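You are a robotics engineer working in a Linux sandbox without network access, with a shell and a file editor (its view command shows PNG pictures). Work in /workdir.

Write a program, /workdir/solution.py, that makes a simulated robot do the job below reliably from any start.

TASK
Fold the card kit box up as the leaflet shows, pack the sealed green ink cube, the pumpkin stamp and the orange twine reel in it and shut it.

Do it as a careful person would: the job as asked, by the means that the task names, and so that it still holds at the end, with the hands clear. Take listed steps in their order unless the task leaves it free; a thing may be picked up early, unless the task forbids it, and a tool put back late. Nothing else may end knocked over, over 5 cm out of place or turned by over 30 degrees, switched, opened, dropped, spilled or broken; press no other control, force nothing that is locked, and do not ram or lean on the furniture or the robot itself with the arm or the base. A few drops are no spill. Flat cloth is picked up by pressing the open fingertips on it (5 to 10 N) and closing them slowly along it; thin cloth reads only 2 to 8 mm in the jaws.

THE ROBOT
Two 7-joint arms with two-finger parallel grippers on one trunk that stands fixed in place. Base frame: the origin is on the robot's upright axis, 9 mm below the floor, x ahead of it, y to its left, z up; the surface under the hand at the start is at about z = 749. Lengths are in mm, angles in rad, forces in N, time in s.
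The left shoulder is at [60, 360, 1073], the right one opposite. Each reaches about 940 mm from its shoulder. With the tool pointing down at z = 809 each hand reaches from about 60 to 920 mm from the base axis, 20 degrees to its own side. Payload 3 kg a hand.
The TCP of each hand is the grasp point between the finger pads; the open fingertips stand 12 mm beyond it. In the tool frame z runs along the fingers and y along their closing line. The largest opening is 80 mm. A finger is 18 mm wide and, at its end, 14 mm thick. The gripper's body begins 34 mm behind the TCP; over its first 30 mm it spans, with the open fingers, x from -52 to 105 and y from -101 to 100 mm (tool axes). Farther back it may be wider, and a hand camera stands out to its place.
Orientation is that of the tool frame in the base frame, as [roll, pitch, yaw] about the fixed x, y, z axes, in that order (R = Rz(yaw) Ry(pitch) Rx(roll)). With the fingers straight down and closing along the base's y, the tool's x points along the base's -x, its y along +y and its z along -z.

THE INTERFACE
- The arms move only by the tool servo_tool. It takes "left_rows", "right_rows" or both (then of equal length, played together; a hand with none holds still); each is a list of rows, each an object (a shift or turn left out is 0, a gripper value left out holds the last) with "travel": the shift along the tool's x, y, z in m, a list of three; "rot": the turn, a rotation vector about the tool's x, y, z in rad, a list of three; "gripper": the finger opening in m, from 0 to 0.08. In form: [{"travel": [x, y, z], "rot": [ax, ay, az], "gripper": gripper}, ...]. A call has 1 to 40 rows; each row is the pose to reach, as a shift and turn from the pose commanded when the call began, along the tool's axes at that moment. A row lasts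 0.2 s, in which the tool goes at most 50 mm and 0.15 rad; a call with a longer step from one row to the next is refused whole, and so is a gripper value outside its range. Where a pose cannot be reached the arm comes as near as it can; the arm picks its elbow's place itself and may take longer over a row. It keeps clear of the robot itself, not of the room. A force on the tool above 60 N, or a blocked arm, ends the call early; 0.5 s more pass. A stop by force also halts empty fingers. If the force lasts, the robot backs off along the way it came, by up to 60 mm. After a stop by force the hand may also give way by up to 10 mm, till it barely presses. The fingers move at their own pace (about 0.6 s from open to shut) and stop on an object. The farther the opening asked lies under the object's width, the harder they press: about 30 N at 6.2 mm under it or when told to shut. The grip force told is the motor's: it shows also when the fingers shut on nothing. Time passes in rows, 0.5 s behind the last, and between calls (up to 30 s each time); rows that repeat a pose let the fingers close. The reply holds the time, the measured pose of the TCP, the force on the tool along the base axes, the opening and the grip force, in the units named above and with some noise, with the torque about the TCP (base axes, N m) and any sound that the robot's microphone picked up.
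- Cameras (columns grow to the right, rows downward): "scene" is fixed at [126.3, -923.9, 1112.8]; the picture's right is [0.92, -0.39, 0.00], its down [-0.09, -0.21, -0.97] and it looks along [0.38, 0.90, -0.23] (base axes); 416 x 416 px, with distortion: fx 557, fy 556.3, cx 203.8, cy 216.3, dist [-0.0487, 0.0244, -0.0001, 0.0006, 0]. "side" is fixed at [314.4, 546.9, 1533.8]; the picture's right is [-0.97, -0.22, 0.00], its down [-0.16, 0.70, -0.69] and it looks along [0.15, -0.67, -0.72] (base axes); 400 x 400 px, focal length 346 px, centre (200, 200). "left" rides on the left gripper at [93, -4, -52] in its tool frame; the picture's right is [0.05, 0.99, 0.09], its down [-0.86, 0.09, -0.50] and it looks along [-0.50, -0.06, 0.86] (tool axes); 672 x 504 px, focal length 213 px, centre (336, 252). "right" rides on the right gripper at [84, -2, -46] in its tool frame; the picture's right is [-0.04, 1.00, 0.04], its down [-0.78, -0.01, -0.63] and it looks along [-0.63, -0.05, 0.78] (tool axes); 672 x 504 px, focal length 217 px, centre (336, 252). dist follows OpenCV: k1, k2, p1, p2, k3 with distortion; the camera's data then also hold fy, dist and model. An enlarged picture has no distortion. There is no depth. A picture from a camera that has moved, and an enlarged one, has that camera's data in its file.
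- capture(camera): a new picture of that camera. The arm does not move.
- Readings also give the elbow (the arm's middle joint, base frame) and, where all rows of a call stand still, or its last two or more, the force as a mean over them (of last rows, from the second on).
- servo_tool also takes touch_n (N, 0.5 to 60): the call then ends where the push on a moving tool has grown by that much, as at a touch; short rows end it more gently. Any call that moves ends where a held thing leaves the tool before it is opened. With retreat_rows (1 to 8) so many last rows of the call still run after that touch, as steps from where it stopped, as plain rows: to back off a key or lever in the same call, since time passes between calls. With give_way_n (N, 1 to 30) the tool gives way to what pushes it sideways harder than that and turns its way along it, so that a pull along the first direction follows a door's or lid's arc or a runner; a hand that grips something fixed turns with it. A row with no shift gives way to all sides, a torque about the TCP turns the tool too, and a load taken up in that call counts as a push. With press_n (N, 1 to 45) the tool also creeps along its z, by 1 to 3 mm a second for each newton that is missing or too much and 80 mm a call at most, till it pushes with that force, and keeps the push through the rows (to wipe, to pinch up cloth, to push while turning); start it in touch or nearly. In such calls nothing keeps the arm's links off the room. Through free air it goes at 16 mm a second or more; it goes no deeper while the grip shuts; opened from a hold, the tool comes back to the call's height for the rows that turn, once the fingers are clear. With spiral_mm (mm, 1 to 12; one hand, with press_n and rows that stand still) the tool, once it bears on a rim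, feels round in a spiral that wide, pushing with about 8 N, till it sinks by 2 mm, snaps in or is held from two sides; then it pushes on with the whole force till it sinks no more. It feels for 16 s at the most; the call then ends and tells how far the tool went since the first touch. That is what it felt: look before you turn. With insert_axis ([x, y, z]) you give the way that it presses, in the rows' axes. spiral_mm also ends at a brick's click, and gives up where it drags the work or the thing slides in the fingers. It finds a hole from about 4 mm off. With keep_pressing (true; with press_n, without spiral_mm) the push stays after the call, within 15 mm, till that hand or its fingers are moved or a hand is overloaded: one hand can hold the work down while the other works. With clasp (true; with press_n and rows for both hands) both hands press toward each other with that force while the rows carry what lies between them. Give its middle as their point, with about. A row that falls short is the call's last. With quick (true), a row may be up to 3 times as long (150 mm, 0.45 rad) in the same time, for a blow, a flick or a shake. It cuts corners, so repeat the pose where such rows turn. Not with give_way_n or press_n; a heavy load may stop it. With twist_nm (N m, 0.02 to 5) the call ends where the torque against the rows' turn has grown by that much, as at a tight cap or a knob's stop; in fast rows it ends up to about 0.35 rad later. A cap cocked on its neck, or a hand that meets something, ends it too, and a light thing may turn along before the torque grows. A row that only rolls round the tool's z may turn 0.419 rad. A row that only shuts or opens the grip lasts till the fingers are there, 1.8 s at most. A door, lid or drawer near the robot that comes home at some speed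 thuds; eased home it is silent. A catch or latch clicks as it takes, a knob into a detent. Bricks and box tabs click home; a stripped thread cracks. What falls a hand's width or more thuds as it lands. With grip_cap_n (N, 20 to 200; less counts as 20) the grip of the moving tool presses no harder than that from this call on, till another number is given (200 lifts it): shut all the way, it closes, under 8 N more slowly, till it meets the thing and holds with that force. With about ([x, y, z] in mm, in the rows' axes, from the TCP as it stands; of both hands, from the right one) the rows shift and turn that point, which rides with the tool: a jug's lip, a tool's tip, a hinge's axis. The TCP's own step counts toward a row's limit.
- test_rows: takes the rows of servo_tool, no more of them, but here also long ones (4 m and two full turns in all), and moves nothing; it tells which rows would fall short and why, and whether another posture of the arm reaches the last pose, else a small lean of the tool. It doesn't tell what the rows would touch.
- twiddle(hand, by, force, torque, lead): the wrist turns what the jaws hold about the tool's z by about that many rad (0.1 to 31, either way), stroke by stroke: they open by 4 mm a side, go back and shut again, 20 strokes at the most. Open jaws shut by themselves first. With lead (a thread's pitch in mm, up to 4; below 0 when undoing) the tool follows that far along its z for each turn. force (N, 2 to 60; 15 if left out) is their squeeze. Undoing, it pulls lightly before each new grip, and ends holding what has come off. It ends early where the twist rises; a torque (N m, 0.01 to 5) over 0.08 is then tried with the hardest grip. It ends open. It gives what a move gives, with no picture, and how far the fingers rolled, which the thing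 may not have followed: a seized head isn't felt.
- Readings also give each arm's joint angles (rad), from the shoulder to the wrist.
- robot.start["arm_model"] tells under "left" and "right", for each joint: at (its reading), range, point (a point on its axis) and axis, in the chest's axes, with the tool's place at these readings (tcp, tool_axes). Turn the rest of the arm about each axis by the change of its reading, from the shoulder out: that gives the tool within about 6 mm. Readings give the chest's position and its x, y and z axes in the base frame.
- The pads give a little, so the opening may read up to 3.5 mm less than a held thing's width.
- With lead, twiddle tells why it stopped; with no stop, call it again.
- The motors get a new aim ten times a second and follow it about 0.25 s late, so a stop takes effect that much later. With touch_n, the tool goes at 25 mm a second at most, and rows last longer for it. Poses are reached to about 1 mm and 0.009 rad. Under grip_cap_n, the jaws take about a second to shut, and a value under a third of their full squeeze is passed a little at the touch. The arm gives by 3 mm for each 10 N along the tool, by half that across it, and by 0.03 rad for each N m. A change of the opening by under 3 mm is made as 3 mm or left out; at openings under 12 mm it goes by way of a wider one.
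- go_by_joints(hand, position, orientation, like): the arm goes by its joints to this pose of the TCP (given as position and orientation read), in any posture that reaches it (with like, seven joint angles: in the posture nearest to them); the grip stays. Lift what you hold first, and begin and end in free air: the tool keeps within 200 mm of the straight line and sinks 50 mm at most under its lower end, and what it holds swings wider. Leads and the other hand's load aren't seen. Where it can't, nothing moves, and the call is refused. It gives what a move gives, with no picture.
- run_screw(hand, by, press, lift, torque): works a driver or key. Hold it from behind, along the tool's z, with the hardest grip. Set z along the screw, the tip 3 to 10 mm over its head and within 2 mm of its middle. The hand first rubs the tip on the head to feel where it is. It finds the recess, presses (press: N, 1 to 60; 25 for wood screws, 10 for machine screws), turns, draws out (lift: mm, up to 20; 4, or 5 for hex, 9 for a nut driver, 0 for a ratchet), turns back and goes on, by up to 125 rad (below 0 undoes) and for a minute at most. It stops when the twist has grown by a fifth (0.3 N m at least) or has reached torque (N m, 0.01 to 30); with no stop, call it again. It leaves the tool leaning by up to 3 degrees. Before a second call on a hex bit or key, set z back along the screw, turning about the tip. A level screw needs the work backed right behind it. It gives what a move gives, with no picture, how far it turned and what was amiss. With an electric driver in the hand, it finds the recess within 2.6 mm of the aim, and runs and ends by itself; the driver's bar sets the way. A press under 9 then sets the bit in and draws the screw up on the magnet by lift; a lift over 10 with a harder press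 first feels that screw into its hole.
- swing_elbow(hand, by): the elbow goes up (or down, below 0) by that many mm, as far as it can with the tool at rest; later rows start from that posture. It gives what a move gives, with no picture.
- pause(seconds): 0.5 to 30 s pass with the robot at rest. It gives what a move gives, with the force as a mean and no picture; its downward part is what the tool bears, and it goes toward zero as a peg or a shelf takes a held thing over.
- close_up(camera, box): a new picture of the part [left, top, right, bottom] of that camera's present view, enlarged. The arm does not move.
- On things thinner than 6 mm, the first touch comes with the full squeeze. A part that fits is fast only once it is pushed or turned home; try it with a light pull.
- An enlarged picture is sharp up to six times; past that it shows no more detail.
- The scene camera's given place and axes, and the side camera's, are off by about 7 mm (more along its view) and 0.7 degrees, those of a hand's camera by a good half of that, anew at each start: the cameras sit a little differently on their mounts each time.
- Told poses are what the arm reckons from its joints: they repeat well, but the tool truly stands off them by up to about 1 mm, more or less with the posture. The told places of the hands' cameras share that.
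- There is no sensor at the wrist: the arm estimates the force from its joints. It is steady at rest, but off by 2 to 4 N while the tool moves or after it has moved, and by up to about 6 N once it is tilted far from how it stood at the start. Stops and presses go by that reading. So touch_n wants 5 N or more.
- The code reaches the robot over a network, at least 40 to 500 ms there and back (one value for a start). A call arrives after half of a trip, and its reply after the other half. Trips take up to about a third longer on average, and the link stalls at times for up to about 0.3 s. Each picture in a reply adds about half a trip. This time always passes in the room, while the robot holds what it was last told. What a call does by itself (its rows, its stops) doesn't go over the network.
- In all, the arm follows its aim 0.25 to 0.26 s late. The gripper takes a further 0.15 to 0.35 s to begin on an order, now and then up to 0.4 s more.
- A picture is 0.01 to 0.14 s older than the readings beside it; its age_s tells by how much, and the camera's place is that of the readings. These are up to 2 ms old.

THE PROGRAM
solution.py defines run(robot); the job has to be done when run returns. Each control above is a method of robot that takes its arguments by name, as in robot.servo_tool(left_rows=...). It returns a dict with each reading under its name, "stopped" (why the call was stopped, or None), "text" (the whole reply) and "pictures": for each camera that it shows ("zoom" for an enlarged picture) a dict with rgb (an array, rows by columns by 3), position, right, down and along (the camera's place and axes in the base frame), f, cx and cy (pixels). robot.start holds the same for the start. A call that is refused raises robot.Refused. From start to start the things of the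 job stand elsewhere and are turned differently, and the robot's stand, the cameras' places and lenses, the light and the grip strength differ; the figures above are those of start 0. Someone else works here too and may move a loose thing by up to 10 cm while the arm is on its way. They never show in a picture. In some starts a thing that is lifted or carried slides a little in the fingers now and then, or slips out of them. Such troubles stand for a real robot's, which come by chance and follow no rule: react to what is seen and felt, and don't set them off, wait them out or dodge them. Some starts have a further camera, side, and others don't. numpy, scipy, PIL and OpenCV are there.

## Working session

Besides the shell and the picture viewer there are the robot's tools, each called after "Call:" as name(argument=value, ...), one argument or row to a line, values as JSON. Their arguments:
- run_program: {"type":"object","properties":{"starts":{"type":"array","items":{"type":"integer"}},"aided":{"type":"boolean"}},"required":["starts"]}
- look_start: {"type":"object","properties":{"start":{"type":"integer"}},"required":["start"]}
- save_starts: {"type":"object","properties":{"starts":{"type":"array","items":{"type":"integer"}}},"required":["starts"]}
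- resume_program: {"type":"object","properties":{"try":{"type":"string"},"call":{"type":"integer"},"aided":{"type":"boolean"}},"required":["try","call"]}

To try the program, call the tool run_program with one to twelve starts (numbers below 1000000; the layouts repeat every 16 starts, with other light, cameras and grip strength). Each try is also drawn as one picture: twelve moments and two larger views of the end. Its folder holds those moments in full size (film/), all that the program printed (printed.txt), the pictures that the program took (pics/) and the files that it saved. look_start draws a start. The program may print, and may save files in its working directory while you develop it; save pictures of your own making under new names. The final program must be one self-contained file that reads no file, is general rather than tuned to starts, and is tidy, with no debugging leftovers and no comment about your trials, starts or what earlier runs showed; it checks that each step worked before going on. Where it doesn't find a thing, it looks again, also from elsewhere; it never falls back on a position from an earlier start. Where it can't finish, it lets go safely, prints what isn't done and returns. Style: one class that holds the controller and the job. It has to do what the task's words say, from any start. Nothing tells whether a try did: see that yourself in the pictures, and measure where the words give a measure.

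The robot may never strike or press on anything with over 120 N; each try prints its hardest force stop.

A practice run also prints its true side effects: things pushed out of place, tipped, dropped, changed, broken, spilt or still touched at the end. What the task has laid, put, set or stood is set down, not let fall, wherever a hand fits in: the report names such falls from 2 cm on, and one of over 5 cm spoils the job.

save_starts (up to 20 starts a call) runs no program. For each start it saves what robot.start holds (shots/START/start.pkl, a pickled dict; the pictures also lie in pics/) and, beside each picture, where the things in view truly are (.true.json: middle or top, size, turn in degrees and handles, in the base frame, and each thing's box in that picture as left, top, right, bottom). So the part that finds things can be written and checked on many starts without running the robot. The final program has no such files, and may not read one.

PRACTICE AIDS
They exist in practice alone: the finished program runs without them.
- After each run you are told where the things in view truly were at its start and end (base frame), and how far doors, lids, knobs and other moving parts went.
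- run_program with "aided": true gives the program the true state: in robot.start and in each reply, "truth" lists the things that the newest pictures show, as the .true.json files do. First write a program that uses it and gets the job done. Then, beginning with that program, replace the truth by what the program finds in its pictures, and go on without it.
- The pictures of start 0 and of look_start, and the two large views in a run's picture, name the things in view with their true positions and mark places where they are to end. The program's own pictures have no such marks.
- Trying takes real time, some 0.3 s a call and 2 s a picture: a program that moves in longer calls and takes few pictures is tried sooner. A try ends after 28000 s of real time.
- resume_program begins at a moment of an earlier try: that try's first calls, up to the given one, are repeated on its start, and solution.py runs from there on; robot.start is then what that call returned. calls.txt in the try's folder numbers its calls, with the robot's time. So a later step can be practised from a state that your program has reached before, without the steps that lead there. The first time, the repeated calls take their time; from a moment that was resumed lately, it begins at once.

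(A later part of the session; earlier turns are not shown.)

```bash
cd /workdir && cat src/0head.py src/1motion.py
```

```text
"""Fold the card kit box as its leaflet shows, pack the three goods in it and shut it.

Lengths are in mm, angles in degrees, forces in N.  Waypoints are (TCP, tool axes, finger gap)
in the box's frame: its origin lies on the table under the middle of the box's floor, v points
to the lid, u to the side that is far from the robot once the blank lies at its work place.
The right hand then works at the front of the box and the left hand at its back.
"""
import re

import cv2
import numpy as np
from scipy.spatial.transform import Rotation

LEFT, RIGHT = 'left', 'right'
END = {LEFT: 1, RIGHT: -1}
SIDE = {1: 'far', -1: 'near'}
CARD = 3.0


def vec(*values):
    return np.array(values, float)


def cos(angle):
    return np.cos(np.radians(angle))


def sin(angle):
    return np.sin(np.radians(angle))


def wrap(angle, period=360):
    return (angle + period / 2) % period - period / 2


def rx(a):
    return np.array([[1, 0, 0], [0, cos(a), -sin(a)], [0, sin(a), cos(a)]])


def ry(a):
    return np.array([[cos(a), 0, sin(a)], [0, 1, 0], [-sin(a), 0, cos(a)]])


def rz(a):
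    return np.array([[cos(a), -sin(a), 0], [sin(a), cos(a), 0], [0, 0, 1]])


def facing(azimuth, lean_to=0, lean=0):
    """Tool axes, fingers down, camera toward azimuth, the wrist leaning toward lean_to."""
    return rz(lean_to) @ ry(lean) @ rz(azimuth - lean_to) @ np.diag([1.0, -1.0, -1.0])


def outward(hand, lean):
    """Tool axes with the camera and the wrist's lean toward the hand's own end of the box."""
    return facing(90 * END[hand], 90 * END[hand], lean)


def at(point, axes, gap=None, x=0, y=0, z=12):
    """The waypoint that brings the tool's point (x, y, z), by default the tips, to a point."""
    return vec(*point) - axes @ vec(x, y, z), axes, gap


def rectangle(u0, u1, v0, v1):
    return [(u0, v0), (u1, v0), (u1, v1), (u0, v1)]


def mirrored(half):
    return half + [(-u, v) for u, v in reversed(half)]


def prism(outline, low, high, cuts=1):
    """Points round the foot and the top of an upright prism, each edge cut into pieces."""
    corners = np.array(outline, float)
    ring = np.linspace(corners, np.roll(corners, -1, 0), cuts, endpoint=False).reshape(-1, 2)
    return np.vstack([np.c_[ring, np.full(len(ring), z)] for z in (low, high)])


def pattern():
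    """The blank's panels: the parent, a point on the crease, its direction, the rim's points."""
    panels = {
        'floor': (None, (0, 0), (1, 0), rectangle(-76.5, 76.5, -66.5, 66)),
        'front wall': ('floor', (0, -66.5), (-1, 0), rectangle(-78.5, 78.5, -108.5, -66.5)),
        'wall top': ('front wall', (0, -107.5), (-1, 0), rectangle(-74.5, 74.5, -114.5, -107.5)),
        'inner wall': ('wall top', (0, -114.5), (-1, 0), mirrored([(74, -114.5), (71, -154.5)])),
        'back wall': ('floor', (0, 66), (1, 0), rectangle(-77, 77, 66, 108.5)),
        'lid': ('back wall', (0, 107), (1, 0), rectangle(-73.5, 73.5, 107, 231)),
        'flap': ('lid', (0, 230.5), (1, 0), mirrored([(67.5, 230.5), (55.5, 263.5)])),
    }
    for k, name in SIDE.items():
        halves = {
            'side': ('floor', (76.5, 0), (0, -k), rectangle(76.5, 118, -64, 64)),
            'front ear': (f'{name} side', (0, -63.5), (-1, 0),
                          [(80, -63.5), (116, -63.5), (116, -96), (106, -117), (80, -117)]),
            'back ear': (f'{name} side', (0, 63.5), (1, 0),
                         [(80, 63.5), (116, 63.5), (116, 91), (106, 112), (80, 112)]),
            'tab': ('inner wall', (0, -154.5), (-1, 0), rectangle(26, 58, -157.5, -154)),
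            'wing': ('lid', (73.5, 0), (0, -k), [(73.5, 114.5), (82, 118), (93, 129.5),
                                                 (105.3, 150.5), (105.3, 212), (73.5, 224)]),
        }
        for part, (parent, (u, v), axis, outline) in halves.items():
            panels[f'{name} {part}'] = (parent, (k * u, v), axis, [(k * a, b) for a, b in outline])
    return {name: (*panel[:3], prism(panel[3], 0, CARD, 4)) for name, panel in panels.items()}


PANELS = pattern()
CREASES = [name for name in PANELS if name != 'floor' and 'tab' not in name]
TRAY = prism(rectangle(-57, 57, -121, 121), 0, 0)
CELL = 4
GRID = np.dstack(np.meshgrid(np.arange(100, 1150, CELL), np.arange(-650, 900, CELL),
                             indexing='ij')).astype(float)

# Two-finger pushes on the flat blank's rim: u, v, direction, finger gap, and the lever of the
# push about the blank's centroid, which decides how sharply the blank turns as it slides.
CENTROID, GYRATION = 47j, 118
PUSHES = [(k * u, v, 90 + k * (direction - 90), gap, k * lever) for k in SIDE
          for u, v, direction, gap, lever in (
              (117, 35, 181, 80, 0), (117, -42, 179, 80, -112), (118, 0, 180, 80, -50),
              (105.3, 181, 180, 30, 134), (0, -157.5, 90, 80, 0), (0, -157.5, 90, 80, 28),
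              (0, 263.5, 270, 76, 0), (0, 263.5, 270, 76, 28))]

# The goods' usual length, width and height, and their places in the box: u, v, hand azimuth.
CUBE, STAMP, REEL = 'ink cube', 'stamp', 'twine reel'
SIZES = {CUBE: (32, 32, 22), STAMP: (44, 32, 24), REEL: (38, 38, 26)}
PLACES = {CUBE: (0, 30, (270,)), STAMP: (-39, -7, (180, 360)), REEL: (41, -4, (180, 360))}


class KitBoxJob:
    """The controller for both arms and the job that it does."""

    def __init__(self, robot):
        self.robot = robot
        self.state = robot.start
        self.arm_model = robot.start['arm_model']
        self.aim = {hand: self.measured(hand) for hand in END}
        self.origin = vec(0, 0, 740)
        self.yaw = 0.0
        self.folds = dict.fromkeys(PANELS, 0.0)
        self.locked = {}
        self.packed = set()
        self.clicks = 0
        self.white = {}
        self.mount = {hand: np.zeros(6) for hand in END}
        self.tray = None
        self.clearance = {}

    # ------------------------------------------------------------------ moving

    def measured(self, hand):
        axes = Rotation.from_euler('xyz', self.state[f'{hand}_orientation']).as_matrix()
        return vec(*self.state[f'{hand}_position']), axes

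    def pose(self, hand, measured=False):
        """A hand's commanded or measured pose in the box's frame."""
        position, axes = self.measured(hand) if measured else self.aim[hand]
        return rz(-self.yaw) @ (position - self.origin), rz(-self.yaw) @ axes

    def in_base(self, waypoint):
        return self.origin + rz(self.yaw) @ waypoint[0], rz(self.yaw) @ waypoint[1]

    def over(self, x, y, height, azimuth, gap=None):
        """The waypoint with the fingertips straight over a base-frame spot on the table."""
        spot = rz(-self.yaw) @ vec(x - self.origin[0], y - self.origin[1], height)
        return at(spot, facing(azimuth - self.yaw), gap)

    def shifted(self, hand, du=0, dv=0, dz=0, gap=None):
        position, axes = self.pose(hand)
        return position + (du, dv, dz), axes, gap

    def force(self, hand):
        return rz(-self.yaw) @ self.state[f'{hand}_wrist_force']

    def gap(self, hand):
        return self.state[f'{hand}_finger_gap']

    def interpolate(self, waypoints, speed):
        """Cut the ways into steps of one row each; the hands reach their waypoints together."""
        paths = {hand: [self.shifted(hand)] for hand in waypoints}
        for i in range(max(map(len, waypoints.values()))):
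            legs = []
            for hand, points in waypoints.items():
                position, axes, gap = points[min(i, len(points) - 1)]
                begin, turned, _ = paths[hand][-1]
                turn = Rotation.from_matrix(turned.T @ axes).as_rotvec()
                legs.append((hand, begin, turned, position - begin, turn, gap))
            count = 1 + int(max(max(np.linalg.norm(leg[3]) / (speed * 0.2),
                                    np.linalg.norm(leg[4]) / 0.14) for leg in legs))
            for hand, begin, turned, shift, turn, gap in legs:
                for share in np.arange(1, count + 1) / count:
                    axes = turned @ Rotation.from_rotvec(turn * share).as_matrix()
                    paths[hand].append((begin + shift * share, axes, gap))
        return {hand: path[1:] for hand, path in paths.items()}

    def play(self, paths, options):
        """Send one call's rows; gives why the hands did not get to their end, or None."""
        rows = {f'{hand}_rows': [] for hand in paths}
        for hand, path in paths.items():
            begin, turned = self.pose(hand)
            for position, axes, gap in path:
                rows[f'{hand}_rows'].append({
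                    'travel': list(turned.T @ (position - begin) / 1000),
                    'rot': list(Rotation.from_matrix(turned.T @ axes).as_rotvec()),
                    **({} if gap is None else {'gripper': gap / 1000})})
        self.state = self.robot.servo_tool(**rows, **options)
        self.aim.update({hand: self.in_base(path[-1]) for hand, path in paths.items()})
        self.clicks += self.state['text'].partition('heard:')[2].split('\n')[0].count('click')
        if 'out of reach' in self.state['text']:
            return 'a pose was out of reach'
        return self.state['stopped']

    def move(self, left=(), right=(), speed=200, rest=0, **options):
        """Lead the hands through their waypoints.  Tells whether a touch ended the move.

        Card that springs out of the fingers stops the robot too; then both hands carry on.
        """
        waypoints = {hand: points for hand, points in ((LEFT, left), (RIGHT, right)) if points}
        paths = {hand: path + path[-1:] * rest
                 for hand, path in self.interpolate(waypoints, speed).items()}
        while any(paths.values()):
            stop = self.play({hand: path[:40] for hand, path in paths.items()}, options)
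            if not stop:
                paths = {hand: path[40:] for hand, path in paths.items()}
                continue
            holders = {hand: [self.shifted(hand)] for hand in END if hand not in paths}
            self.aim = {hand: self.measured(hand) for hand in END}
            if 'as much as was asked' in self.state['text']:
                return True
            if 'held thing left' not in stop:
                raise RuntimeError(stop)
            if holders:
                self.move(**holders, speed=20)
            row = max(int(re.search(r'\d+', stop + ' 1')[0]), 1)
            paths = self.interpolate({hand: path[row - 1:] or path[-1:]
                                      for hand, path in paths.items()}, speed)
        return False

    def go(self, hand, *waypoints, **options):
        return self.move(**{hand: waypoints}, **options)

    def kinematics(self, hand, joints):
        """The TCP, the tool's axes and the Jacobian for seven joint angles."""
        model = self.arm_model[hand]
        turn, shift, lines = np.eye(3), vec(*self.state['chest position']), []
        for axis, point, angle in zip(np.array(model['axis']), np.array(model['point']),
                                      joints - model['at']):
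            lines.append((turn @ axis, turn @ point + shift))
            step = Rotation.from_rotvec(axis * angle).as_matrix()
            turn, shift = turn @ step, shift + turn @ (point - step @ point)
        tcp = turn @ model['tcp'] + shift
        jacobian = np.array([np.r_[np.cross(a, tcp - p) / 300, a] for a, p in lines]).T
        return tcp, turn @ np.transpose(model['tool_axes']), jacobian

    def posture_for(self, hand, position, axes, roll):
        """Joint angles that reach a pose with the forearm rolled so far, or None."""
        low, high = np.transpose(self.arm_model[hand]['range'])
        for wrist in (-0.8, -2.6, 1.0):
            joints = vec(0, 0.8, 0.6, 2, roll, 0.6, wrist)
            for _ in range(60):
                tcp, turned, jacobian = self.kinematics(hand, joints)
                miss = np.r_[(position - tcp) / 300,
                             Rotation.from_matrix(axes @ turned.T).as_rotvec()]
                if np.linalg.norm(miss) < 1e-3:
                    return joints
                jacobian[:, 4] = 0
                step = jacobian.T @ np.linalg.solve(jacobian @ jacobian.T + 1e-4 * np.eye(6), miss)
                joints = np.clip(joints + step * min(1, 0.4 / abs(step).max()), low, high)
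        return None

    def travel(self, hand, waypoint, roll=-0.9):
        """Go through free air by the joints, ending with the elbow out, clear of the other arm."""
        position, axes = self.in_base(waypoint)
        posture = {}
        for share in (1, 0.7, 0.4):
            joints = self.posture_for(hand, position, axes, roll * share)
            if joints is not None:
                posture['like'] = list(joints)
                break
        self.state = self.robot.go_by_joints(
            hand=hand, position=list(position),
            orientation=list(Rotation.from_matrix(axes).as_euler('xyz')), **posture)
        self.aim[hand] = position, axes
        if self.state['stopped']:
            self.aim = {hand: self.measured(hand) for hand in END}
            raise RuntimeError(self.state['stopped'])

    def press(self, hand, waypoint, newtons):
        """Press straight down with a force, at the waypoint where the fingertips just touch."""
        position, axes, gap = waypoint
        self.go(hand, (position + (0, 0, 8), axes, gap))
        wanted = self.force(hand) + (0, 0, newtons)
        inward = rz(-self.yaw) @ (vec(*self.arm_model[hand]['point'][0]) - self.origin) - position
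        inward = vec(*inward[:2], 0) / np.linalg.norm(inward[:2])
        self.go(hand, waypoint, (position + newtons * (0.1 * inward - (0, 0, 0.4)), axes, gap),
                speed=20)
        excess = self.force(hand) - wanted
        if np.linalg.norm(excess) > 4:
            mend = excess * (0.2, 0.2, 0.45) - 0.1 * inward * excess[2]
            self.go(hand, self.shifted(hand, *np.clip(mend, -8, 8)), speed=10)

    def release(self, hand, *onward):
        """Take a hand's push off without dragging what it holds, lift it and go on."""
        position, axes = self.pose(hand, measured=True)[0], self.pose(hand)[1]
        self.go(hand, (position, axes, None), (position + (0, 0, 8), axes, None), speed=60)
        if onward:
            self.go(hand, *onward)

    def feel(self, hand, waypoint):
        """Ease the fingers down a little past a waypoint; gives how far over it they rest."""
        self.go(hand, (waypoint[0] - (0, 0, 2), *waypoint[1:]), speed=8)
        return self.pose(hand, measured=True)[0][2] - waypoint[0][2]

    def stand_by(self, expected=None):
        """Lift the hands to their look-outs before and behind the box, and look at it."""
        lookouts = {LEFT: at((0, 235, 150), outward(LEFT, 0), 80),
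                    RIGHT: at((0, -75, 120), outward(RIGHT, 5), 80)}
        self.move(**{hand: [point] for hand, point in lookouts.items()}, speed=240)
        for hand, point in lookouts.items():
            self.aim[hand] = self.measured(hand)
            if not -1.3 < self.state[f'{hand}_joint angles'][4] < -0.6:
                self.travel(hand, point)
        self.locate(expected)

    def require(self, name, low, high=180):
        if not low <= self.folds[name] <= high:
            raise RuntimeError(f'the {name} stands at {self.folds[name]:.0f} degrees')
```

```bash
cd /workdir && cat src/2vision.py
```

```text
    # ------------------------------------------------------------------ seeing

    def snap(self, hand):
        """A hand camera's view as two colour maps: 'warm' (table 0, card 1) and 'green'."""
        picture = self.robot.capture(camera=hand)['pictures'][hand]
        view = {key: picture[key] for key in ('position', 'f', 'cx', 'cy')}
        view.update(hand=hand, axes=np.c_[picture['right'], picture['down'], picture['along']])
        rgb = cv2.GaussianBlur(picture['rgb'].astype(np.float32), (0, 0), 0.8)
        if hand not in self.white:
            self.white[hand] = self.table_colour(view, rgb)
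        red, green, blue = np.log(rgb / self.white[hand] + 4).transpose(2, 0, 1)
        hands = [self.project(view, part) for owner in END for part in self.hand_parts(owner, hand)]
        hidden = cv2.dilate(self.silhouette(hands, red.shape), np.ones((13, 13))) > 0
        shade = cv2.GaussianBlur(np.log(rgb.mean(2) + 8), (0, 0), 0.9)
        maps = dict(warm=2 * (red - blue), green=3 * (green - red),
                    rough=np.hypot(*np.gradient(shade)))
        view.update({key: np.where(hidden, np.nan, image).astype(np.float32)
                     for key, image in maps.items()})
        return view

    def table_colour(self, view, rgb):
        """The bare table's colour, the least warm of the common ones before the robot."""
        x, y = GRID.transpose(2, 0, 1)
        seen = self.from_above(view, rgb)[(abs(x - 580) < 160) & (abs(y - 120) < 400)]
        seen = seen[np.isfinite(seen).all(1)]
        warmth = np.log((seen[:, 0] + 1) / (seen[:, 2] + 1))
        colour = seen[abs(warmth - np.percentile(warmth, 25)) < 0.05].mean(0)
        return colour / colour.mean()

    def hand_parts(self, hand, seen_by):
        """Convex blocks round the parts of a hand that may hide something."""
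        half = self.state[f'{hand}_finger_gap'] / 2
        parts = [prism(rectangle(-22, 22, -102, 102), -100, -34, 8)]
        for k in SIDE:
            tip = prism(rectangle(-9, 9, k * half, k * (half + 15)), -5, 12)
            parts.append(np.vstack([tip, prism(rectangle(-11, 11, k * half, k * (half + 27)),
                                               -34, -22)]))
        if hand != seen_by:
            parts += [prism(rectangle(-52, 50, -50, 50), -300, -55, 4),
                      prism(rectangle(-33, 33, -102, 102), -100, -50, 4),
                      prism(rectangle(20, 110, -28, 28), -85, -30, 4)]
        position, axes = self.measured(hand)
        return [part @ axes.T + position for part in parts]

    def project(self, view, points, mount=None):
        """Pixels of base-frame points, allowing for the camera's true seat; NaN behind it."""
        mount = self.mount[view['hand']] if mount is None else mount
        local = (points - view['position']) @ view['axes'] - mount[:3]
        local = local - np.cross(np.radians(mount[3:]), local)
        depth = np.where(local[..., 2:] > 10, local[..., 2:], np.nan)
        return local[..., :2] / depth * view['f'] + (view['cx'], view['cy'])

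    @staticmethod
    def sample(image, pixels):
        return cv2.remap(image, np.nan_to_num(pixels, nan=-9).astype(np.float32), None,
                         cv2.INTER_LINEAR, borderValue=(np.nan,) * 3)

    def from_above(self, view, image, height=0):
        """An image laid out on GRID, at a height over the table."""
        level = np.full(GRID.shape[:2], self.origin[2] + height)
        return self.sample(image, self.project(view, np.dstack([GRID, level])))

    def plan_view(self, views, key, height=0):
        """The mean of the views' maps from above; NaN where none of them sees."""
        maps = np.array([self.from_above(view, view[key], height) for view in views])
        count = np.isfinite(maps).sum(0)
        return np.nansum(maps, 0) / np.where(count, count, np.nan)

    @staticmethod
    def hull(pixels):
        """Indices of the projected points that make up their convex outline."""
        ahead = np.flatnonzero(np.isfinite(pixels[:, 0]))
        if len(ahead) < 3:
            return ahead[:0]
        return ahead[cv2.convexHull(pixels[ahead].astype(np.float32), returnPoints=False).ravel()]

    def silhouette(self, solids, size):
        mask = np.zeros(size, np.uint8)
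        for pixels in solids:
            corners = pixels[self.hull(pixels)]
            if len(corners):
                cv2.fillConvexPoly(mask, np.round(corners * 8).astype(np.int32), 1, shift=3)
        return mask

    def match(self, solids, likeness, allowed=True):
        """Search the whole table for a flat shape; gives its (x, y, yaw) and a score up to 1."""
        likeness = np.nan_to_num(likeness).astype(np.float32)
        reach = int(np.abs(np.vstack(solids)).max() * 1.15 / CELL) + 6
        padded = np.pad(likeness, reach)
        found = []
        for yaw in range(-180, 180, 4):
            inside = self.silhouette([(s @ rz(yaw).T)[:, 1::-1] / CELL + reach for s in solids],
                                     (2 * reach + 1,) * 2)
            ring = cv2.dilate(inside, np.ones((11, 11))) - inside
            stencil = (inside / inside.sum() - ring / ring.sum()).astype(np.float32)
            scores = cv2.matchTemplate(padded, stencil, cv2.TM_CCORR) * allowed
            _, score, _, (j, i) = cv2.minMaxLoc(scores)
            found.append((score, (*GRID[i, j], yaw)))
        score, pose = max(found)
        return vec(*pose), score

    def find_edges(self, image, solids, reach):
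        """Look across a silhouette's rim for the step from bright to dark in the image.

        Gives the mixes of the solids' points that lie on the rim, the normals there, the
        distances to the step in pixels, and how much of the rim was in view.
        """
        points = np.vstack(solids)
        starts = np.cumsum([0] + [len(pixels) for pixels in solids])
        hulls = [self.hull(pixels) + start for pixels, start in zip(solids, starts)]
        a, b = np.concatenate(hulls), np.concatenate([np.roll(hull, -1) for hull in hulls])
        length = np.linalg.norm(points[b] - points[a], axis=1)
        run = np.arange(2, length.sum(), 4)
        edge = np.searchsorted(np.cumsum(length), run)
        a, b, share = a[edge], b[edge], ((np.cumsum(length)[edge] - run) / length[edge])[:, None]
        spots = share * points[a] + (1 - share) * points[b]
        normals = (points[b] - points[a])[:, ::-1] * (1, -1) / length[edge, None]
        keep = (abs(spots / image.shape[::-1] - 0.5) < 0.5).all(1)
        if not keep.any():
            return None
        mask = self.silhouette(solids, image.shape).astype(np.float32)
        beyond = spots[keep, None] + normals[keep, None] * vec(1.6, 3, 5)[:, None]
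        keep[keep] = self.sample(mask, beyond).max(1) < 0.4
        if not keep.any():
            return None
        offsets = np.arange(-reach - 2, reach + 2.01, 0.25)
        across = self.sample(image, spots[keep, None] + normals[keep, None] * offsets[:, None])
        visible = np.isfinite(across[:, abs(offsets) <= 3]).all(1)
        step, offsets = np.nan_to_num(across[:, :-16] - across[:, 16:]), offsets[8:-8]
        peak = np.argmax(step * (1 - 0.3 * abs(offsets) / reach), 1)
        height = step[np.arange(len(peak)), peak]
        weight = np.maximum(step - 0.6 * height[:, None], 1e-9)
        weight *= abs(offsets - offsets[peak, None]) < 3
        good = visible & (height > 0.3) & (abs(offsets[peak]) < reach - 0.5)
        keep[keep] = good
        distance = (weight @ offsets / weight.sum(1))[good]
        return (a[keep], b[keep], share[keep]), normals[keep], distance, visible.sum()

    def fit(self, draw, start, spread, views, images, reaches=(16, 12, 8, 5, 4, 4)):
        """Tune the values for which draw(values, view) matches the outlines in the images.

        Gives the values and the share of the visible outline that lies on a true edge.
        """
        values, spread = vec(*start), vec(*spread)
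        quality = 0
        for reach in reaches:
            rows, misses, rim = [np.zeros((0, len(values)))], [np.zeros(0)], 0
            for view, image in zip(views, images):
                solids = draw(values, view)
                edges = self.find_edges(image, solids, reach)
                if edges is None:
                    continue
                (a, b, share), normals, distance, visible = edges
                moves = np.array([np.vstack(draw(values + nudge, view)) - np.vstack(solids)
                                  for nudge in 0.01 * np.eye(len(values))]) / 0.01
                rows.append(((share * moves[:, a] + (1 - share) * moves[:, b]) * normals).sum(2).T)
                misses.append(distance)
                rim += visible
            rows, misses = np.nan_to_num(np.vstack(rows)), np.concatenate(misses)
            change = np.zeros(len(values))
            for scale in (reach, reach / 2, reach / 4):
                weighted = rows.T * 0.3 / (1 + ((misses - rows @ change) / scale) ** 2)
                change = np.linalg.solve(weighted @ rows + np.diag(spread ** -2),
                                         weighted @ misses + (start - values) / spread ** 2)
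            values = values + change
            quality = (abs(misses - rows @ change) < 2.5).sum() / max(rim, 20)
        return values, quality

    def box_solids(self, pose=None, folds=None):
        """The panels' points in the base frame, for a pose (x, y, yaw) and fold angles."""
        x, y, yaw = (*self.origin[:2], self.yaw) if pose is None else pose
        folds = {**self.folds, **(folds or {})}
        frames = {None: (rz(yaw), vec(x, y, self.origin[2]))}
        solids = []
        for name, (parent, hinge, (u, v), points) in PANELS.items():
            axes, shift = frames[parent]
            turned = axes @ (rx(u * folds[name]) if u else ry(v * folds[name]))
            frames[name] = turned, shift + (axes - turned) @ vec(*hinge, CARD / 2)
            solids.append(points @ turned.T + frames[name][1])
        return solids

    def calibrate(self, views):
        """Find the flat blank and, from views all round it, how the cameras truly sit."""
        def draw(values, view):
            mount = values[3:9] if view['hand'] == LEFT else values[9:]
            return [self.project(view, solid, mount) for solid in self.box_solids(values[:3])]

        start = np.r_[self.origin[:2], self.yaw, self.mount[LEFT], self.mount[RIGHT]]
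        values, quality = self.fit(draw, start, [20, 20, 5] + [3, 3, 3, 0.4, 0.4, 0.4] * 2, views,
                                   [np.clip(view['warm'], 0, 1) for view in views])
        if quality > 0.7:
            self.origin[:2], self.yaw = values[:2], values[2]
            self.mount = {LEFT: values[3:9], RIGHT: values[9:]}
        return quality

    def overlap(self, views, pose=None, folds=None):
        """How many more card pixels than others the box would cover in the views."""
        solids = self.box_solids(pose, folds)
        total = 0
        for view in views:
            warm = view['warm'][::2, ::2]
            mask = self.silhouette([self.project(view, solid) / 2 for solid in solids], warm.shape)
            total += np.nansum(np.clip(warm[mask > 0], 0.3, 0.9) - 0.6) / 0.3
        return total

    def locate(self, expected=None, hands=(LEFT, RIGHT)):
        """Look where the box is, and measure the folds for which an expected angle is given."""
        def draw(values, view):
            solids = self.box_solids(values[:3], dict(zip(loose, values[3:])))
            return [self.project(view, solid) for solid in solids]

        def refine(pose, folds):
            values, quality = self.fit(draw, np.r_[pose, [folds[name] for name in loose]],
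                                       [15, 15, 5] + [4] * len(loose), views,
                                       [np.clip(view['warm'], 0, 1) for view in views])
            return values[:3], dict(zip(loose, values[3:])), quality

        expected = expected or {}
        self.folds.update(expected)
        loose = [name for name in PANELS
                 if name in expected or self.folds[name] and name not in self.locked]
        views = [self.snap(hand) for hand in hands]
        for strides in ((), (48, 48, 24, 24, 24, 12, 12, 12, 6, 6)):
            pose = vec(*self.origin[:2], self.yaw)
            for stride in strides:
                steps = (np.argwhere(np.ones((3, 3, 3))) - 1) * stride * (1, 1, 0.3)
                pose = max(pose + steps, key=lambda near: self.overlap(views, near))
            pose, folds, quality = refine(pose, self.folds)
            for _ in expected:
                others = [{**folds, name: a} for name in expected for a in range(0, 111, 10)]
                other = max(others, key=lambda option: self.overlap(views, pose, option))
                if self.overlap(views, pose, other) < self.overlap(views, pose, folds) + 30:
                    break
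                rival = refine(pose, other)
                if rival[2] <= quality:
                    break
                pose, folds, quality = rival
            if quality > 0.65:
                self.origin[:2], self.yaw = pose[:2], wrap(pose[2])
                self.folds.update(folds)
                return
        raise RuntimeError('the box does not look as it should')

    def search_blank(self, views):
        """Look for the flat blank all over the table."""
        likeness = np.clip(1.5 - 2.5 * abs(self.plan_view(views, 'warm') - 1), 0, 1)
        pose, score = self.match([panel[3] for panel in PANELS.values()], likeness)
        if score > 0.6:
            self.origin[:2], self.yaw = pose[:2], pose[2]
        return score > 0.6

    def search_tray(self, views):
        """Look for the cream tray round the greenest spot, which is the ink cube."""
        green = cv2.blur(np.nan_to_num(self.plan_view(views, 'green', 20)), (7, 7))
        cube = GRID[np.unravel_index(green.argmax(), green.shape)]
        likeness = np.clip(1.6 - 5 * abs(self.plan_view(views, 'warm', 6) - 0.45), 0, 1)
        pose, score = self.match([TRAY], likeness, np.linalg.norm(GRID - cube, axis=2) < 130)
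        if score > 0.35:
            self.tray = pose
        return score > 0.35

    def map_table(self, views):
        """Distance maps to the tray, to tall things (leaflet, wall) and to the table's rim."""
        def cover(solids, margin):
            cells = [(solid[:, :2] - GRID[0, 0])[:, ::-1] / CELL for solid in solids]
            return distance(self.silhouette(cells, GRID.shape[:2]) > 0) <= margin

        def distance(taken):
            return cv2.distanceTransform((~taken).astype(np.uint8), cv2.DIST_L2, 5) * CELL

        tray = [TRAY @ rz(self.tray[2]).T + self.tray]
        rough = np.fmax.reduce([self.from_above(view, view['rough']) for view in views]) > 0.024
        rough &= ~cover(self.box_solids(), 16) & ~cover(tray, 40)
        _, labels, stats, _ = cv2.connectedComponentsWithStats(rough.astype(np.uint8))
        rough &= stats[labels, cv2.CC_STAT_AREA] > 15
        near = GRID[..., 0] < 460
        beyond = np.logical_or.accumulate((rough & near)[::-1])[::-1].astype(np.uint8)
        beyond = cv2.morphologyEx(beyond, cv2.MORPH_CLOSE, np.ones((1, 75))) > 0
        self.clearance = {'tray': distance(cover(tray, 0)), 'tall': distance(rough & ~near),
                          'rim': distance(beyond)}

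    def room(self, kind, spots):
        """Clearance at spots on the table that are given as complex numbers x + iy."""
        cells = np.round((np.stack([spots.real, spots.imag], -1) - GRID[0, 0]) / CELL).astype(int)
        cells = np.clip(cells, 0, np.subtract(GRID.shape[:2], 1))
        return self.clearance[kind][cells[..., 0], cells[..., 1]]
```

```bash
cd /workdir && cat src/3slide.py src/4fold.py
```

```text
    # ------------------------------------------------------------------ laying out the blank

    def shoulder(self, hand):
        return complex(*self.arm_model[hand]['point'][0][:2])

    def centroid(self):
        return complex(*self.origin[:2]) + CENTROID * np.exp(1j * np.radians(self.yaw))

    def work_place(self):
        """The spot for the box's floor that leaves both hands room and lies in their reach."""
        spots = np.add.outer(np.arange(470, 561, 2), 1j * np.arange(90, 331, 2)).reshape(-1, 1)
        front = np.linspace(-80, 80, 9) - (52j if self.locked else 152j)
        far, near = 100 + 1j * np.arange(-120, 310, 20), -100 + 1j * np.arange(-60, 220, 20)
        lack = sum(weight * np.maximum(need - self.room(kind, spots + rim).min(1), 0)
                   for kind, rim, need, weight in (('tray', front, 40, 5), ('tall', far, 92, 4),
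                                                   ('rim', near, 45, 2)))
        spots = spots.ravel()
        farthest = spots + (128j if self.locked else 20j)
        lack += 3 * np.maximum(abs(farthest - self.shoulder(RIGHT)) - 810, 0)
        return spots[np.argmin(lack + abs(spots.real - 525) + 0.2 * abs(spots.imag - 130))]

    @staticmethod
    def slid(push, length):
        """The shift of the blank's origin (in its own frame) and its turn (rad) under a push."""
        direction, lever = np.exp(1j * np.radians(push[2])), push[4] or 1e-6
        turn = length * lever / (GYRATION ** 2 + lever ** 2)
        pole = CENTROID + 1j * direction * GYRATION ** 2 / lever
        return pole * (1 - np.exp(1j * turn)), turn

    @staticmethod
    def misplacement(spot, yaw, goal):
        """How far a pose of the blank is from the work place, counted in mm."""
        return np.sqrt((spot - goal).real ** 2 + (0.6 * ((spot - goal).imag - 5)) ** 2
                       + (130 * wrap(yaw, 2 * np.pi)) ** 2)

    def plan_pushes(self, goal):
        """A beam search for few pushes that bring the blank to the goal; gives (push, length)s."""
        corners = np.vstack([panel[3] for panel in PANELS.values()])[:, :2]
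        rim = np.unique(prism(corners[self.hull(corners)], 0, 0, 2) @ (1, 1j, 0))
        lengths = np.round(np.cumsum(np.linspace(3, 12, 40)))
        spot, yaw = np.array([complex(*self.origin[:2])]), np.radians([self.yaw])
        needs = {kind: min(12, self.room(kind, spot + rim * np.exp(1j * yaw)).min() - 2)
                 for kind in ('tray', 'tall')}
        beam, finished = [(0, 0, spot[0], yaw[0], [])], []
        for _ in range(6):
            _, cost, spot, yaw = (np.array([node[i] for node in beam])[:, None] for i in range(4))
            best = {}
            for push in PUSHES:
                shift, turn = self.slid(push, lengths)
                spots, yaws = spot + shift * np.exp(1j * yaw), yaw + turn
                turned = np.exp(1j * yaws)
                outline = spots[..., None] + rim * turned[..., None]
                middle = spots + CENTROID * turned
                hand = spots + turned * (complex(*push[:2]) - 18 * np.exp(1j * np.radians(push[2])))
                across = 1j * turned * np.exp(1j * np.radians(push[2]))
                free = ((abs(turn) < 1.25) & (abs(abs(hand - self.shoulder(LEFT)) - 515) < 245)
                        & (self.room('rim', middle) > 100) & (middle.real > 400)
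                        & (self.room('tall', hand) > 105) & (hand.imag < 560))
                for kind, need in needs.items():
                    free &= self.room(kind, outline).min(2) >= need
                for finger in (hand + k * across * (push[3] / 2 + 7) for k in SIDE):
                    free &= (self.room('tray', finger) > 24) & (self.room('rim', finger) > 0)
                miss = self.misplacement(spots, yaws, goal)
                spent = cost + 3 + lengths / 100
                guide = spent + 0.5 * miss + 0.5 * abs(middle - CENTROID - goal)
                for i, j in np.argwhere(np.logical_and.accumulate(free, 1)):
                    size = 6 if miss[i, j] < 40 else 25
                    key = tuple(np.round(vec(spots[i, j].real, spots[i, j].imag,
                                             130 * yaws[i, j]) / size)), size
                    if key not in best or guide[i, j] < best[key][0]:
                        best[key] = (guide[i, j], spent[i, j], spots[i, j], yaws[i, j],
                                     beam[i][4] + [(push, lengths[j])], miss[i, j])
            beam = sorted(best.values(), key=lambda node: node[0])[:200]
            finished += [(node[1] + max(node[5], 3), node[4]) for node in beam]
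            if not beam or beam[0][5] < 4:
                break
        if not finished:
            raise RuntimeError('there is no room to slide the blank')
        return min(finished, key=lambda plan: plan[0])[1]

    def azimuth(self, hand):
        """Where a hand's camera points, counted on through the range that its wrist can turn."""
        x, y, _ = self.aim[hand][1][:, 0]
        middle = 200 - 80 * END[hand]
        return middle + wrap(np.degrees(np.arctan2(y, x)) - middle)

    def hover(self, hand, spot, height, azimuth, gap=None):
        """Bring an upright hand over a base-frame spot, turning it the way its wrist allows."""
        x, y, z = self.aim[hand][0]
        halfway = (vec(x, y, z - self.origin[2] - 12, self.azimuth(hand))
                   + (spot.real, spot.imag, height, azimuth)) / 2
        self.go(hand, self.over(*halfway, gap),
                self.over(spot.real, spot.imag, height, azimuth, gap), speed=240)

    def survey(self):
        """Find the blank and the tray from high up, and map the free part of the table."""
        for x, y in ((400, 230), (520, 300), (600, 160)):
            for hand in END:
                self.travel(hand, self.over(x, y * END[hand], 340, 180), roll=0)
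            views = [self.snap(hand) for hand in END]
            if self.search_blank(views) and self.search_tray(views):
                break
        else:
            raise RuntimeError('the blank and the tray were not both found')
        self.hover(RIGHT, 400 - 350j, 280, 270)
        close = []
        for height, azimuth in ((200, 180), (150, 250), (110, 90)):
            self.hover(LEFT, self.centroid(), height, azimuth)
            close.append(self.snap(LEFT))
        spot = self.centroid()
        self.hover(LEFT, spot, 45, 90, 30)
        if not self.go(LEFT, self.over(spot.real, spot.imag, -40, 90), speed=15, touch_n=7):
            raise RuntimeError('the table was not felt')
        self.go(LEFT, self.shifted(LEFT, dz=-2), speed=8)
        self.origin[2] = self.measured(LEFT)[0][2] - 12 - CARD
        self.hover(LEFT, spot, 130, 90, 80)
        if self.calibrate(close + views) < 0.7:
            raise RuntimeError('the views of the blank do not agree')
        self.search_tray(views)
        self.map_table(views)
        self.locate(hands=[LEFT])
        if abs(self.centroid() - spot) > 40:
            raise RuntimeError('the blank moved while the table was felt')

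    def push_blank(self, push, length):
        """Push the blank's rim with two fingertips that glide just over the table."""
        def point(along, height, back=0):
            shift, turn = self.slid(push, along)
            spot = complex(*push[:2]) - (8.75 + back) * np.exp(1j * np.radians(push[2]))
            spot = shift + spot * np.exp(1j * turn)
            return at((spot.real, spot.imag, height), facing(azimuth + np.degrees(turn)), push[3])

        azimuth = push[2]
        shift, turn = self.slid(push, length)
        radial = complex(*self.in_base(point(length / 2, 0))[0][:2]) - self.shoulder(LEFT)
        easy = np.angle(radial, deg=True) + 135 - self.yaw - np.degrees(turn) / 2
        azimuth = easy + wrap(azimuth - easy, 180)
        start = complex(*self.in_base(point(0, 0, 7))[0][:2])
        self.hover(LEFT, start, 50, azimuth + self.yaw, push[3])
        self.go(LEFT, point(0, 8, 7))
        height = self.feel(LEFT, point(0, 0, 7))
        if height < 2:
            height = max(height, -1) + 1.2
            self.go(LEFT, point(0, height, 7), point(0, height),
                    *(point(along, height) for along in np.linspace(0, length, 2 + int(length / 27))
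                      [1:]), speed=50)
            self.go(LEFT, point(length, height, 5), point(length, 45, 5))
            self.origin += rz(self.yaw) @ (shift.real, shift.imag, 0)
            self.yaw += np.degrees(turn)
        else:
            self.go(LEFT, point(0, 45, 7))

    def lay_out(self):
        """Slide the blank to the work place and calibrate both hand cameras on it."""
        self.survey()
        goal = self.work_place()
        for _ in range(16):
            if self.misplacement(complex(*self.origin[:2]), np.radians(self.yaw), goal) < 9:
                break
            self.push_blank(*self.plan_pushes(goal)[0])
            self.hover(LEFT, self.centroid(), 150, np.clip(self.azimuth(LEFT), 40, 230), 80)
            self.aim[LEFT] = self.measured(LEFT)
            if abs(self.state['left_joint angles'][4]) > 0.8:
                self.travel(LEFT, self.shifted(LEFT), roll=0)
            self.locate(hands=[LEFT])
        else:
            raise RuntimeError('the blank did not come to its work place')
        views = []
        for hand, v, height, azimuth in ((LEFT, 50, 120, 180), (LEFT, 50, 170, 20),
                                         (LEFT, 235, 150, 90), (RIGHT, 0, 170, 180),
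                                         (RIGHT, -10, 110, 360), (RIGHT, -40, 120, 270)):
            spot = complex(*self.origin[:2]) + 1j * v
            self.hover(hand, spot, height, azimuth, 80)
            views.append(self.snap(hand))
        if self.calibrate(views) < 0.7:
            raise RuntimeError('the views of the blank do not agree')
        self.stand_by()

    # ------------------------------------------------------------------ folding

    def hold_floor(self, hand, newtons):
        """Pin the box's floor to the table near the hand's own end."""
        axes, v = outward(hand, 12), 40 * END[hand]
        self.go(hand, at((0, v, 70), axes, 60))
        self.press(hand, at((0, v, CARD + 1.8), axes), newtons)

    def hold_wall(self, newtons, lean=18):
        """Pin the box to the table with the right hand on top of its front wall."""
        axes = outward(RIGHT, lean)
        self.go(RIGHT, at((0, -68, 75), axes, 70, x=-3))
        self.press(RIGHT, at((0, -68, 44.5), axes, x=-2.5), newtons)

    @staticmethod
    def arc(point, centre, radius, lift, angles):
        return [point(centre + radius * cos(a), lift + radius * sin(a)) for a in angles]

    def pry(self, hand, point, length, newtons=16):
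        """Lift a flat panel's edge with a pad's friction, so that it stays a little off the table.

        point(w, z) puts the pad's lower corner w from the crease.  A short first lift lets the pad
        get lower on the edge for the second, and it ends low before the raised edge.  Gives how
        far the crease gave way to the push.
        """
        away = point(length + 8, 0)[0] - point(length + 7, 0)[0]
        self.go(hand, point(length + 7, 60), speed=240)
        for sink in (0.2, 1, 1.8):
            self.go(hand, point(length + 7, 8))
            height = self.feel(hand, point(length + 7, 0)) - sink
            if height > 2.6:
                raise RuntimeError('a finger came down on the card')
            self.go(hand, point(length + 7, height), point(length + 4, height), speed=15)
            unloaded, w, lack = self.force(hand), length, newtons
            while lack > 2 and w > length - 11:
                w -= min(5, lack / 2)
                self.go(hand, point(w, height), speed=15)
                lack = newtons - (self.force(hand) - unloaded) @ away
            self.go(hand, point(w, 8), speed=16, rest=1)
            self.go(hand, point(length + 3, 8), speed=40)
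            if lack < 5:
                break
        else:
            raise RuntimeError('the edge of the card was not felt')
        give = max(w - length + 7, -4)
        self.go(hand, point(length + 3, height + 0.4), speed=10)
        self.go(hand, point(w, height + 0.4), speed=15)
        self.go(hand, *self.arc(point, give, length - 7, 0, (12, 24, 36, 45)), speed=24, rest=1)
        self.go(hand, point(give + length + 2, 18), point(give + length + 4, 5), speed=60)
        return give

    def fold_side(self, k):
        """Fold a side up: the near one with the right hand, the far one with the left."""
        def point(w, z, gap=74):
            return at((k * (76.5 + w), 45 * END[hand], z), ry(4.5 * k) @ outward(hand, 0), gap,
                      y=gap / 2)

        hand, holder = (LEFT, RIGHT)[::k]
        name = f'{SIDE[k]} side'
        self.hold_floor(holder, 38)
        if self.folds[name] < 15:
            give = self.pry(hand, point, 41.5)
        else:
            give = 0
            self.go(hand, point(48, 60), point(48, 6))
        self.go(hand, *self.arc(point, give, 37, -3, (20, 32, 45, 60)), point(give + 3.5, 29, 50),
                point(give - 12, 27, 50), speed=40, rest=8)
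        self.go(hand, point(26, 32, 50), point(28, 70, 50))
        self.release(holder, self.shifted(holder, dz=80))
        self.stand_by({name: 57})
        self.require(name, 45)

    def fold_ears(self, hand):
        """Fold in the two ears at a hand's own end of the box."""
        def point(u, v, z, tilt=0):
            return at((k * u, END[hand] * v, z), ry(-tilt * (k > 0)) @ outward(hand, 10), 0)

        holder, end = (RIGHT, 'back') if hand == LEFT else (LEFT, 'front')
        names = {k: f'{SIDE[k]} {end} ear' for k in SIDE}
        self.hold_floor(holder, 28)
        for k, name in names.items():
            if self.folds[name] < 45:
                self.go(hand, point(120, 92, 75, 12), point(120, 92, 22, 12), speed=240)
                self.go(hand, point(95, 100, 22, 6), point(70, 97, 25), point(52, 80, 30),
                        point(49, 63.5, 30), speed=80, rest=8)
                self.go(hand, point(40, 100, 35), point(40, 105, 75))
        self.release(holder, self.shifted(holder, dz=80))
        self.stand_by(dict.fromkeys(names.values(), 59))
        for name in names.values():
            self.require(name, 45)

    def hold_far_side(self):
        """With the left hand, hold the far side upright and pin the floor down."""
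        def point(u, z):
            position = at((0, 30, z), axes, x=8.75, y=-54)[0]
            position[0] = at((u, 0, 0), axes, y=40, z=-5)[0][0]
            return position, axes, 80

        axes = ry(-6) @ outward(LEFT, 20)
        self.hold_floor(RIGHT, 26)
        self.go(LEFT, point(108, 65), point(108, 14))
        self.go(LEFT, point(77, 12), speed=80)
        self.press(LEFT, point(76.5, CARD), 32)
        self.release(RIGHT, at((0, -55, 75), outward(RIGHT, 12)),
                     at((0, -90, 90), outward(RIGHT, 12)))

    def crease_front_wall(self):
        """Pry the front's rim up, pinch it and lead the front wall upright."""
        def point(w, z, lean=5, gap=60):
            return at((-25, -107.5 - w, z), facing(180, 270, lean), gap, y=-gap / 2)

        def held(angle, lean, gap=0):
            return at((-25, -66.5 - 41 * cos(angle), 1.5 + 41 * sin(angle)),
                      facing(180, 270, lean), gap, z=42)

        slopes = np.cumsum([self.folds[name] for name in ('front wall', 'wall top', 'inner wall')])
        rim = sin(slopes) @ (41, 7, 42)
        low = np.clip(rim - 22, 5, 30)
        self.travel(RIGHT, point(56, 90))
        if rim < 12:
            self.pry(RIGHT, point, 49.5, 12)
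        self.go(RIGHT, point(53, low), speed=100)
        self.go(RIGHT, point(42, max(low, 9)), point(35, max(low, 18)),
                point(27, max(low, 25), 10), point(19, 30, 16),
                *(point(13, 30, 20, gap) for gap in (60, 50, 40, 30, 20, 10)), speed=40)
        self.go(RIGHT, held(2, 20), rest=3, grip_cap_n=20)
        if self.gap(RIGHT) < 1.2:
            raise RuntimeError('the front wall is not between the fingers')
        self.go(RIGHT, *(held(*step) for step in ((15, 20), (30, 20), (45, 20), (60, 17),
                                                  (75, 12), (95, 6))), speed=40, rest=8)
        self.go(RIGHT, held(85, 10, 40), speed=60, rest=2)
        self.go(RIGHT, self.shifted(RIGHT, 0, -30, 35, 80))

    def roll_inner_wall(self):
        """One right finger holds the near side while the other rolls the wall over the ears."""
        def point(u, d, z, turn=0, tilt=24, lean=16):
            axes = rz(turn) @ ry(-tilt) @ outward(RIGHT, lean)
            position = at((0, d - 66.5, z), axes, y=-40)[0]
            position[0] = at((u, 0, 0), axes, y=40)[0][0]
            return position, axes, 80

        self.go(RIGHT, point(-114, -75, 100), point(-114, -70, 60), speed=150)
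        self.go(RIGHT, point(-114, -34, 58, -10), point(-114, -13, 58, -17), speed=60)
        self.go(RIGHT, point(-79, -11, 58, -17), point(-78.5, 0, 60, -12), speed=50)
        self.go(RIGHT, point(-78.5, 14, 61, -4, 24, 14), point(-78, 30, 55, 0, 20, 10),
                point(-78, 40, 46, 0, 14, 7), point(-78, 42, 36, 0, 8, 4), speed=40)

    def lock_inner_wall(self):
        """Straddle the rolled wall, squeeze it flat and push it down till both tabs click."""
        def inner(d, z, turn, tilt=0, gap=80):
            return at((2, d - 66.5, z), rz(turn) @ ry(tilt) @ facing(270), gap, y=-gap / 2)

        def astride(z, gap):
            return at((2, -63, z), facing(360), gap)

        self.clicks = 0
        self.go(RIGHT, inner(42, 36, 0, 10), inner(38, 35, 45, 11), inner(32, 33, 90, 9))
        narrowing = [(*inner(32, 27, 90, gap=gap)[:2], gap - step)
                     for gap in (80, 69, 58, 47) for step in (0, 11)]
        self.go(RIGHT, *narrowing, inner(30, 22, 90, gap=36), speed=60)
        for _ in range(3):
            self.go(RIGHT, self.shifted(RIGHT, gap=28), astride(17, 28), astride(10, 28), speed=30)
            self.go(RIGHT, astride(10, 0), rest=4, grip_cap_n=200)
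            self.go(RIGHT, astride(-7, 0), speed=20, grip_cap_n=20)
            self.go(RIGHT, (self.pose(RIGHT, measured=True)[0], facing(360), 0), speed=60)
            if self.clicks >= 2:
                break
        self.go(RIGHT, self.shifted(RIGHT, gap=40), rest=3)
        self.go(RIGHT, astride(70, 40))
        if self.clicks < 2:
            raise RuntimeError('the tabs did not click into their slots')

    def fold_front(self):
        """Fold the front wall up, roll the inner wall over the ears and lock it."""
        self.hold_far_side()
        if self.folds['front wall'] < 40:
            self.crease_front_wall()
            self.folds.update({'far side': 84, 'far front ear': 80, 'near side': 56})
            self.locate({'front wall': 45, 'wall top': 22}, hands=[RIGHT])
            self.require('front wall', 30)
        self.roll_inner_wall()
        self.release(LEFT, self.shifted(LEFT, 10, 10, 70), self.shifted(LEFT, 0, 130, 110))
        self.lock_inner_wall()
        locked = {'front wall': 90, 'wall top': 80, 'inner wall': 99, 'far side': 88,
                  'near side': 88, 'far front ear': 90, 'near front ear': 90}
        self.folds.update(locked)
        self.stand_by({'front wall': 90, 'far side': 88, 'near side': 88})
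        for name in ('front wall', 'far side', 'near side'):
            self.require(name, 78)
        self.locked = locked
        self.folds.update(locked)

    def carry_box(self):
        """If the box is off its work place, slide it there by its front wall."""
        def astride(z, gap):
            return at((0, -63, z), facing(360), gap)

        goal = self.work_place()
        if self.misplacement(complex(*self.origin[:2]), np.radians(self.yaw), goal) < 9:
            return
        self.go(RIGHT, astride(70, 40), astride(22, 40))
        self.go(RIGHT, astride(22, 0), rest=3, grip_cap_n=20)
        if self.gap(RIGHT) < 6:
            raise RuntimeError('the front wall is not between the fingers')
        self.origin[:2], self.yaw = (goal.real, goal.imag), 0
        self.go(RIGHT, self.shifted(RIGHT, dz=1), astride(23, 0), astride(22, 0), speed=100)
        self.go(RIGHT, astride(22, 40), rest=3)
        self.go(RIGHT, astride(70, 40))
        self.stand_by()

    def tuck_back_ears(self):
        """Bend the back ears far over, so that they rest square and clear of the back wall."""
        def point(angle):
            return at((k * (75 - 44 * sin(angle)), 63.5 + 44 * cos(angle) + 9 * sin(angle), 24),
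                      axes)

        axes = outward(LEFT, 10)
        self.carry_box()
        self.hold_wall(28)
        for k in SIDE:
            self.go(LEFT, at((70 * k, 115, 70), axes, 0), at((70 * k, 115, 24), axes))
            self.go(LEFT, *map(point, (70, 90, 110, 130, 145)), speed=60, rest=5)
            self.go(LEFT, point(110), point(80), at((30 * k, 95, 70), axes))
        self.release(RIGHT)
        self.stand_by({'far back ear': 88, 'near back ear': 88})
        for k in SIDE:
            self.require(f'{SIDE[k]} back ear', 72)

    def crease_back_wall(self):
        """Pry the lid's flap up as a handle, and lead the back wall upright and down again."""
        def point(w, z, gap=74, lean=None):
            if lean is None:
                lean = 4.5 if w > 39 else min(4.5, 5.3 - 0.82 * z)
            return at((0, 230.5 + w, z), facing(180, 90, lean), gap, y=gap / 2)

        def held(angle, gap=0):
            return at((0, give + 66 + 164.5 * cos(angle), 20.5 + 164.5 * sin(angle)), facing(180),
                      gap)

        self.hold_wall(36)
        self.travel(LEFT, point(42, 90))
        give = self.pry(LEFT, point, 33.5)
        self.go(LEFT, *self.arc(point, give, 30, -3, (15, 30, 45, 60)), point(give + 2, 22),
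                speed=40)
        self.go(LEFT, *(point(give + 2, 22, *step) for step in
                        ((60, -11), (45, -8), (30, -5), (20, -2), (10, 0))), speed=60, rest=1)
        self.go(LEFT, held(0), rest=3, grip_cap_n=20)
        if self.gap(LEFT) < 1.2:
            raise RuntimeError('the flap is not between the fingers')
        self.go(LEFT, *map(held, range(10, 91, 10)), speed=150)
        self.go(LEFT, *map(held, range(80, -1, -10)), speed=150)
        self.go(LEFT, held(0, 40), rest=3)
        self.go(LEFT, at((0, 245, 70), facing(180), 50))
        self.release(RIGHT)
        self.stand_by({'back wall': 7, 'flap': 37})
        self.require('flap', 18)

    def fold_flap(self):
        """Bend the flap right over, so that it rests square to the lid."""
        def point(w, z):
            return at((0, 230.5 + w, z), outward(LEFT, 10), 50, x=-8.75)

        self.go(LEFT, point(40, 70), point(40, 9), speed=240)
        self.go(LEFT, point(22, 14), point(3, 21),
                *self.arc(point, 0, 21, 1, (105, 125, 145, 160, 175)), speed=40, rest=5)
        self.go(LEFT, point(-10, 22), point(23, 35), point(30, 70))

    def fold_wing(self, k):
        """Bend a wing only square: it springs half back and later holds the lid by friction."""
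        def point(w, z):
            lean = np.clip(max((z - 20) * 0.5, (18 - w) * 0.8), 0, 15)
            return at((k * (73.5 + w), 204, z), ry(4.5 * k) @ outward(LEFT, lean), 74, y=37 * k)

        if self.folds[f'{SIDE[k]} wing'] < 15:
            give = self.pry(LEFT, point, 31.5)
        else:
            give = 0
            self.go(LEFT, point(38, 60), point(38, 4))
        self.go(LEFT, *self.arc(point, give, 28, -3, (15, 30, 45, 60)), point(give + 3, 21),
                point(give - 2, 21), speed=40, rest=2)
        self.go(LEFT, point(28, 28), point(28, 70))

    def fold_lid_rims(self):
        """Fold the flap and the wings in while the right hand pins the lid to the table."""
        axes = outward(RIGHT, 18)
        self.go(RIGHT, at((0, 128, 75), axes, 60, x=8.75))
        self.press(RIGHT, at((0, 128, CARD), axes, x=8.75), 40)
        if self.folds['flap'] < 75:
            self.fold_flap()
        for k in SIDE:
            if self.folds[f'{SIDE[k]} wing'] < 32:
                self.fold_wing(k)
        self.go(LEFT, at((0, 240, 100), outward(LEFT, 5)))
        self.release(RIGHT, self.shifted(RIGHT, 0, -10, 90))
        self.stand_by({'back wall': 9, 'flap': 92, 'far wing': 44, 'near wing': 44})
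        self.require('flap', 75)
        for k in SIDE:
            self.require(f'{SIDE[k]} wing', 32)

    @staticmethod
    def on_lid(wall, lid, d, lean):
        """The left fingertips on the lid's outside, d from its crease, at the given folds."""
        slope = wall + lid
        off = 1.5 + max(0, 17.5 * sin(slope + lean - 180))
        return at((0, 66 + 41 * cos(wall) + d * cos(slope) + off * sin(slope),
                   1.5 + 41 * sin(wall) + d * sin(slope) - off * cos(slope)),
                  outward(LEFT, lean), 70, x=-8.75)

    def raise_lid(self):
        """Push the lid up from behind till the back wall stands, and let it rest open."""
        def point(angle, radius, lean):
            return at((0, 66 + radius * cos(angle), 1.5 + radius * sin(angle)),
                      outward(LEFT, lean), 70, x=-8.75)

        self.hold_wall(34)
        self.go(LEFT, point(20, 196, 15), point(2, 180, 15))
        self.go(LEFT, point(2, 166, 15), point(8, 162, 20), point(20, 160, 28), speed=60)
        self.go(LEFT, *(self.on_lid(*step) for step in (
            (22, 18, 105, 40), (40, 30, 80, 42), (60, 35, 55, 40), (80, 35, 40, 35),
            (97, 30, 35, 30))), speed=80, rest=8)
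        self.go(LEFT, self.on_lid(60, 25, 45, 40), self.on_lid(30, 20, 70, 42),
                at((0, 200, 90), outward(LEFT, 25)))
        self.release(RIGHT)
        self.folds['lid'] = 18
        self.stand_by({'back wall': 45})
        self.require('back wall', 30)
```

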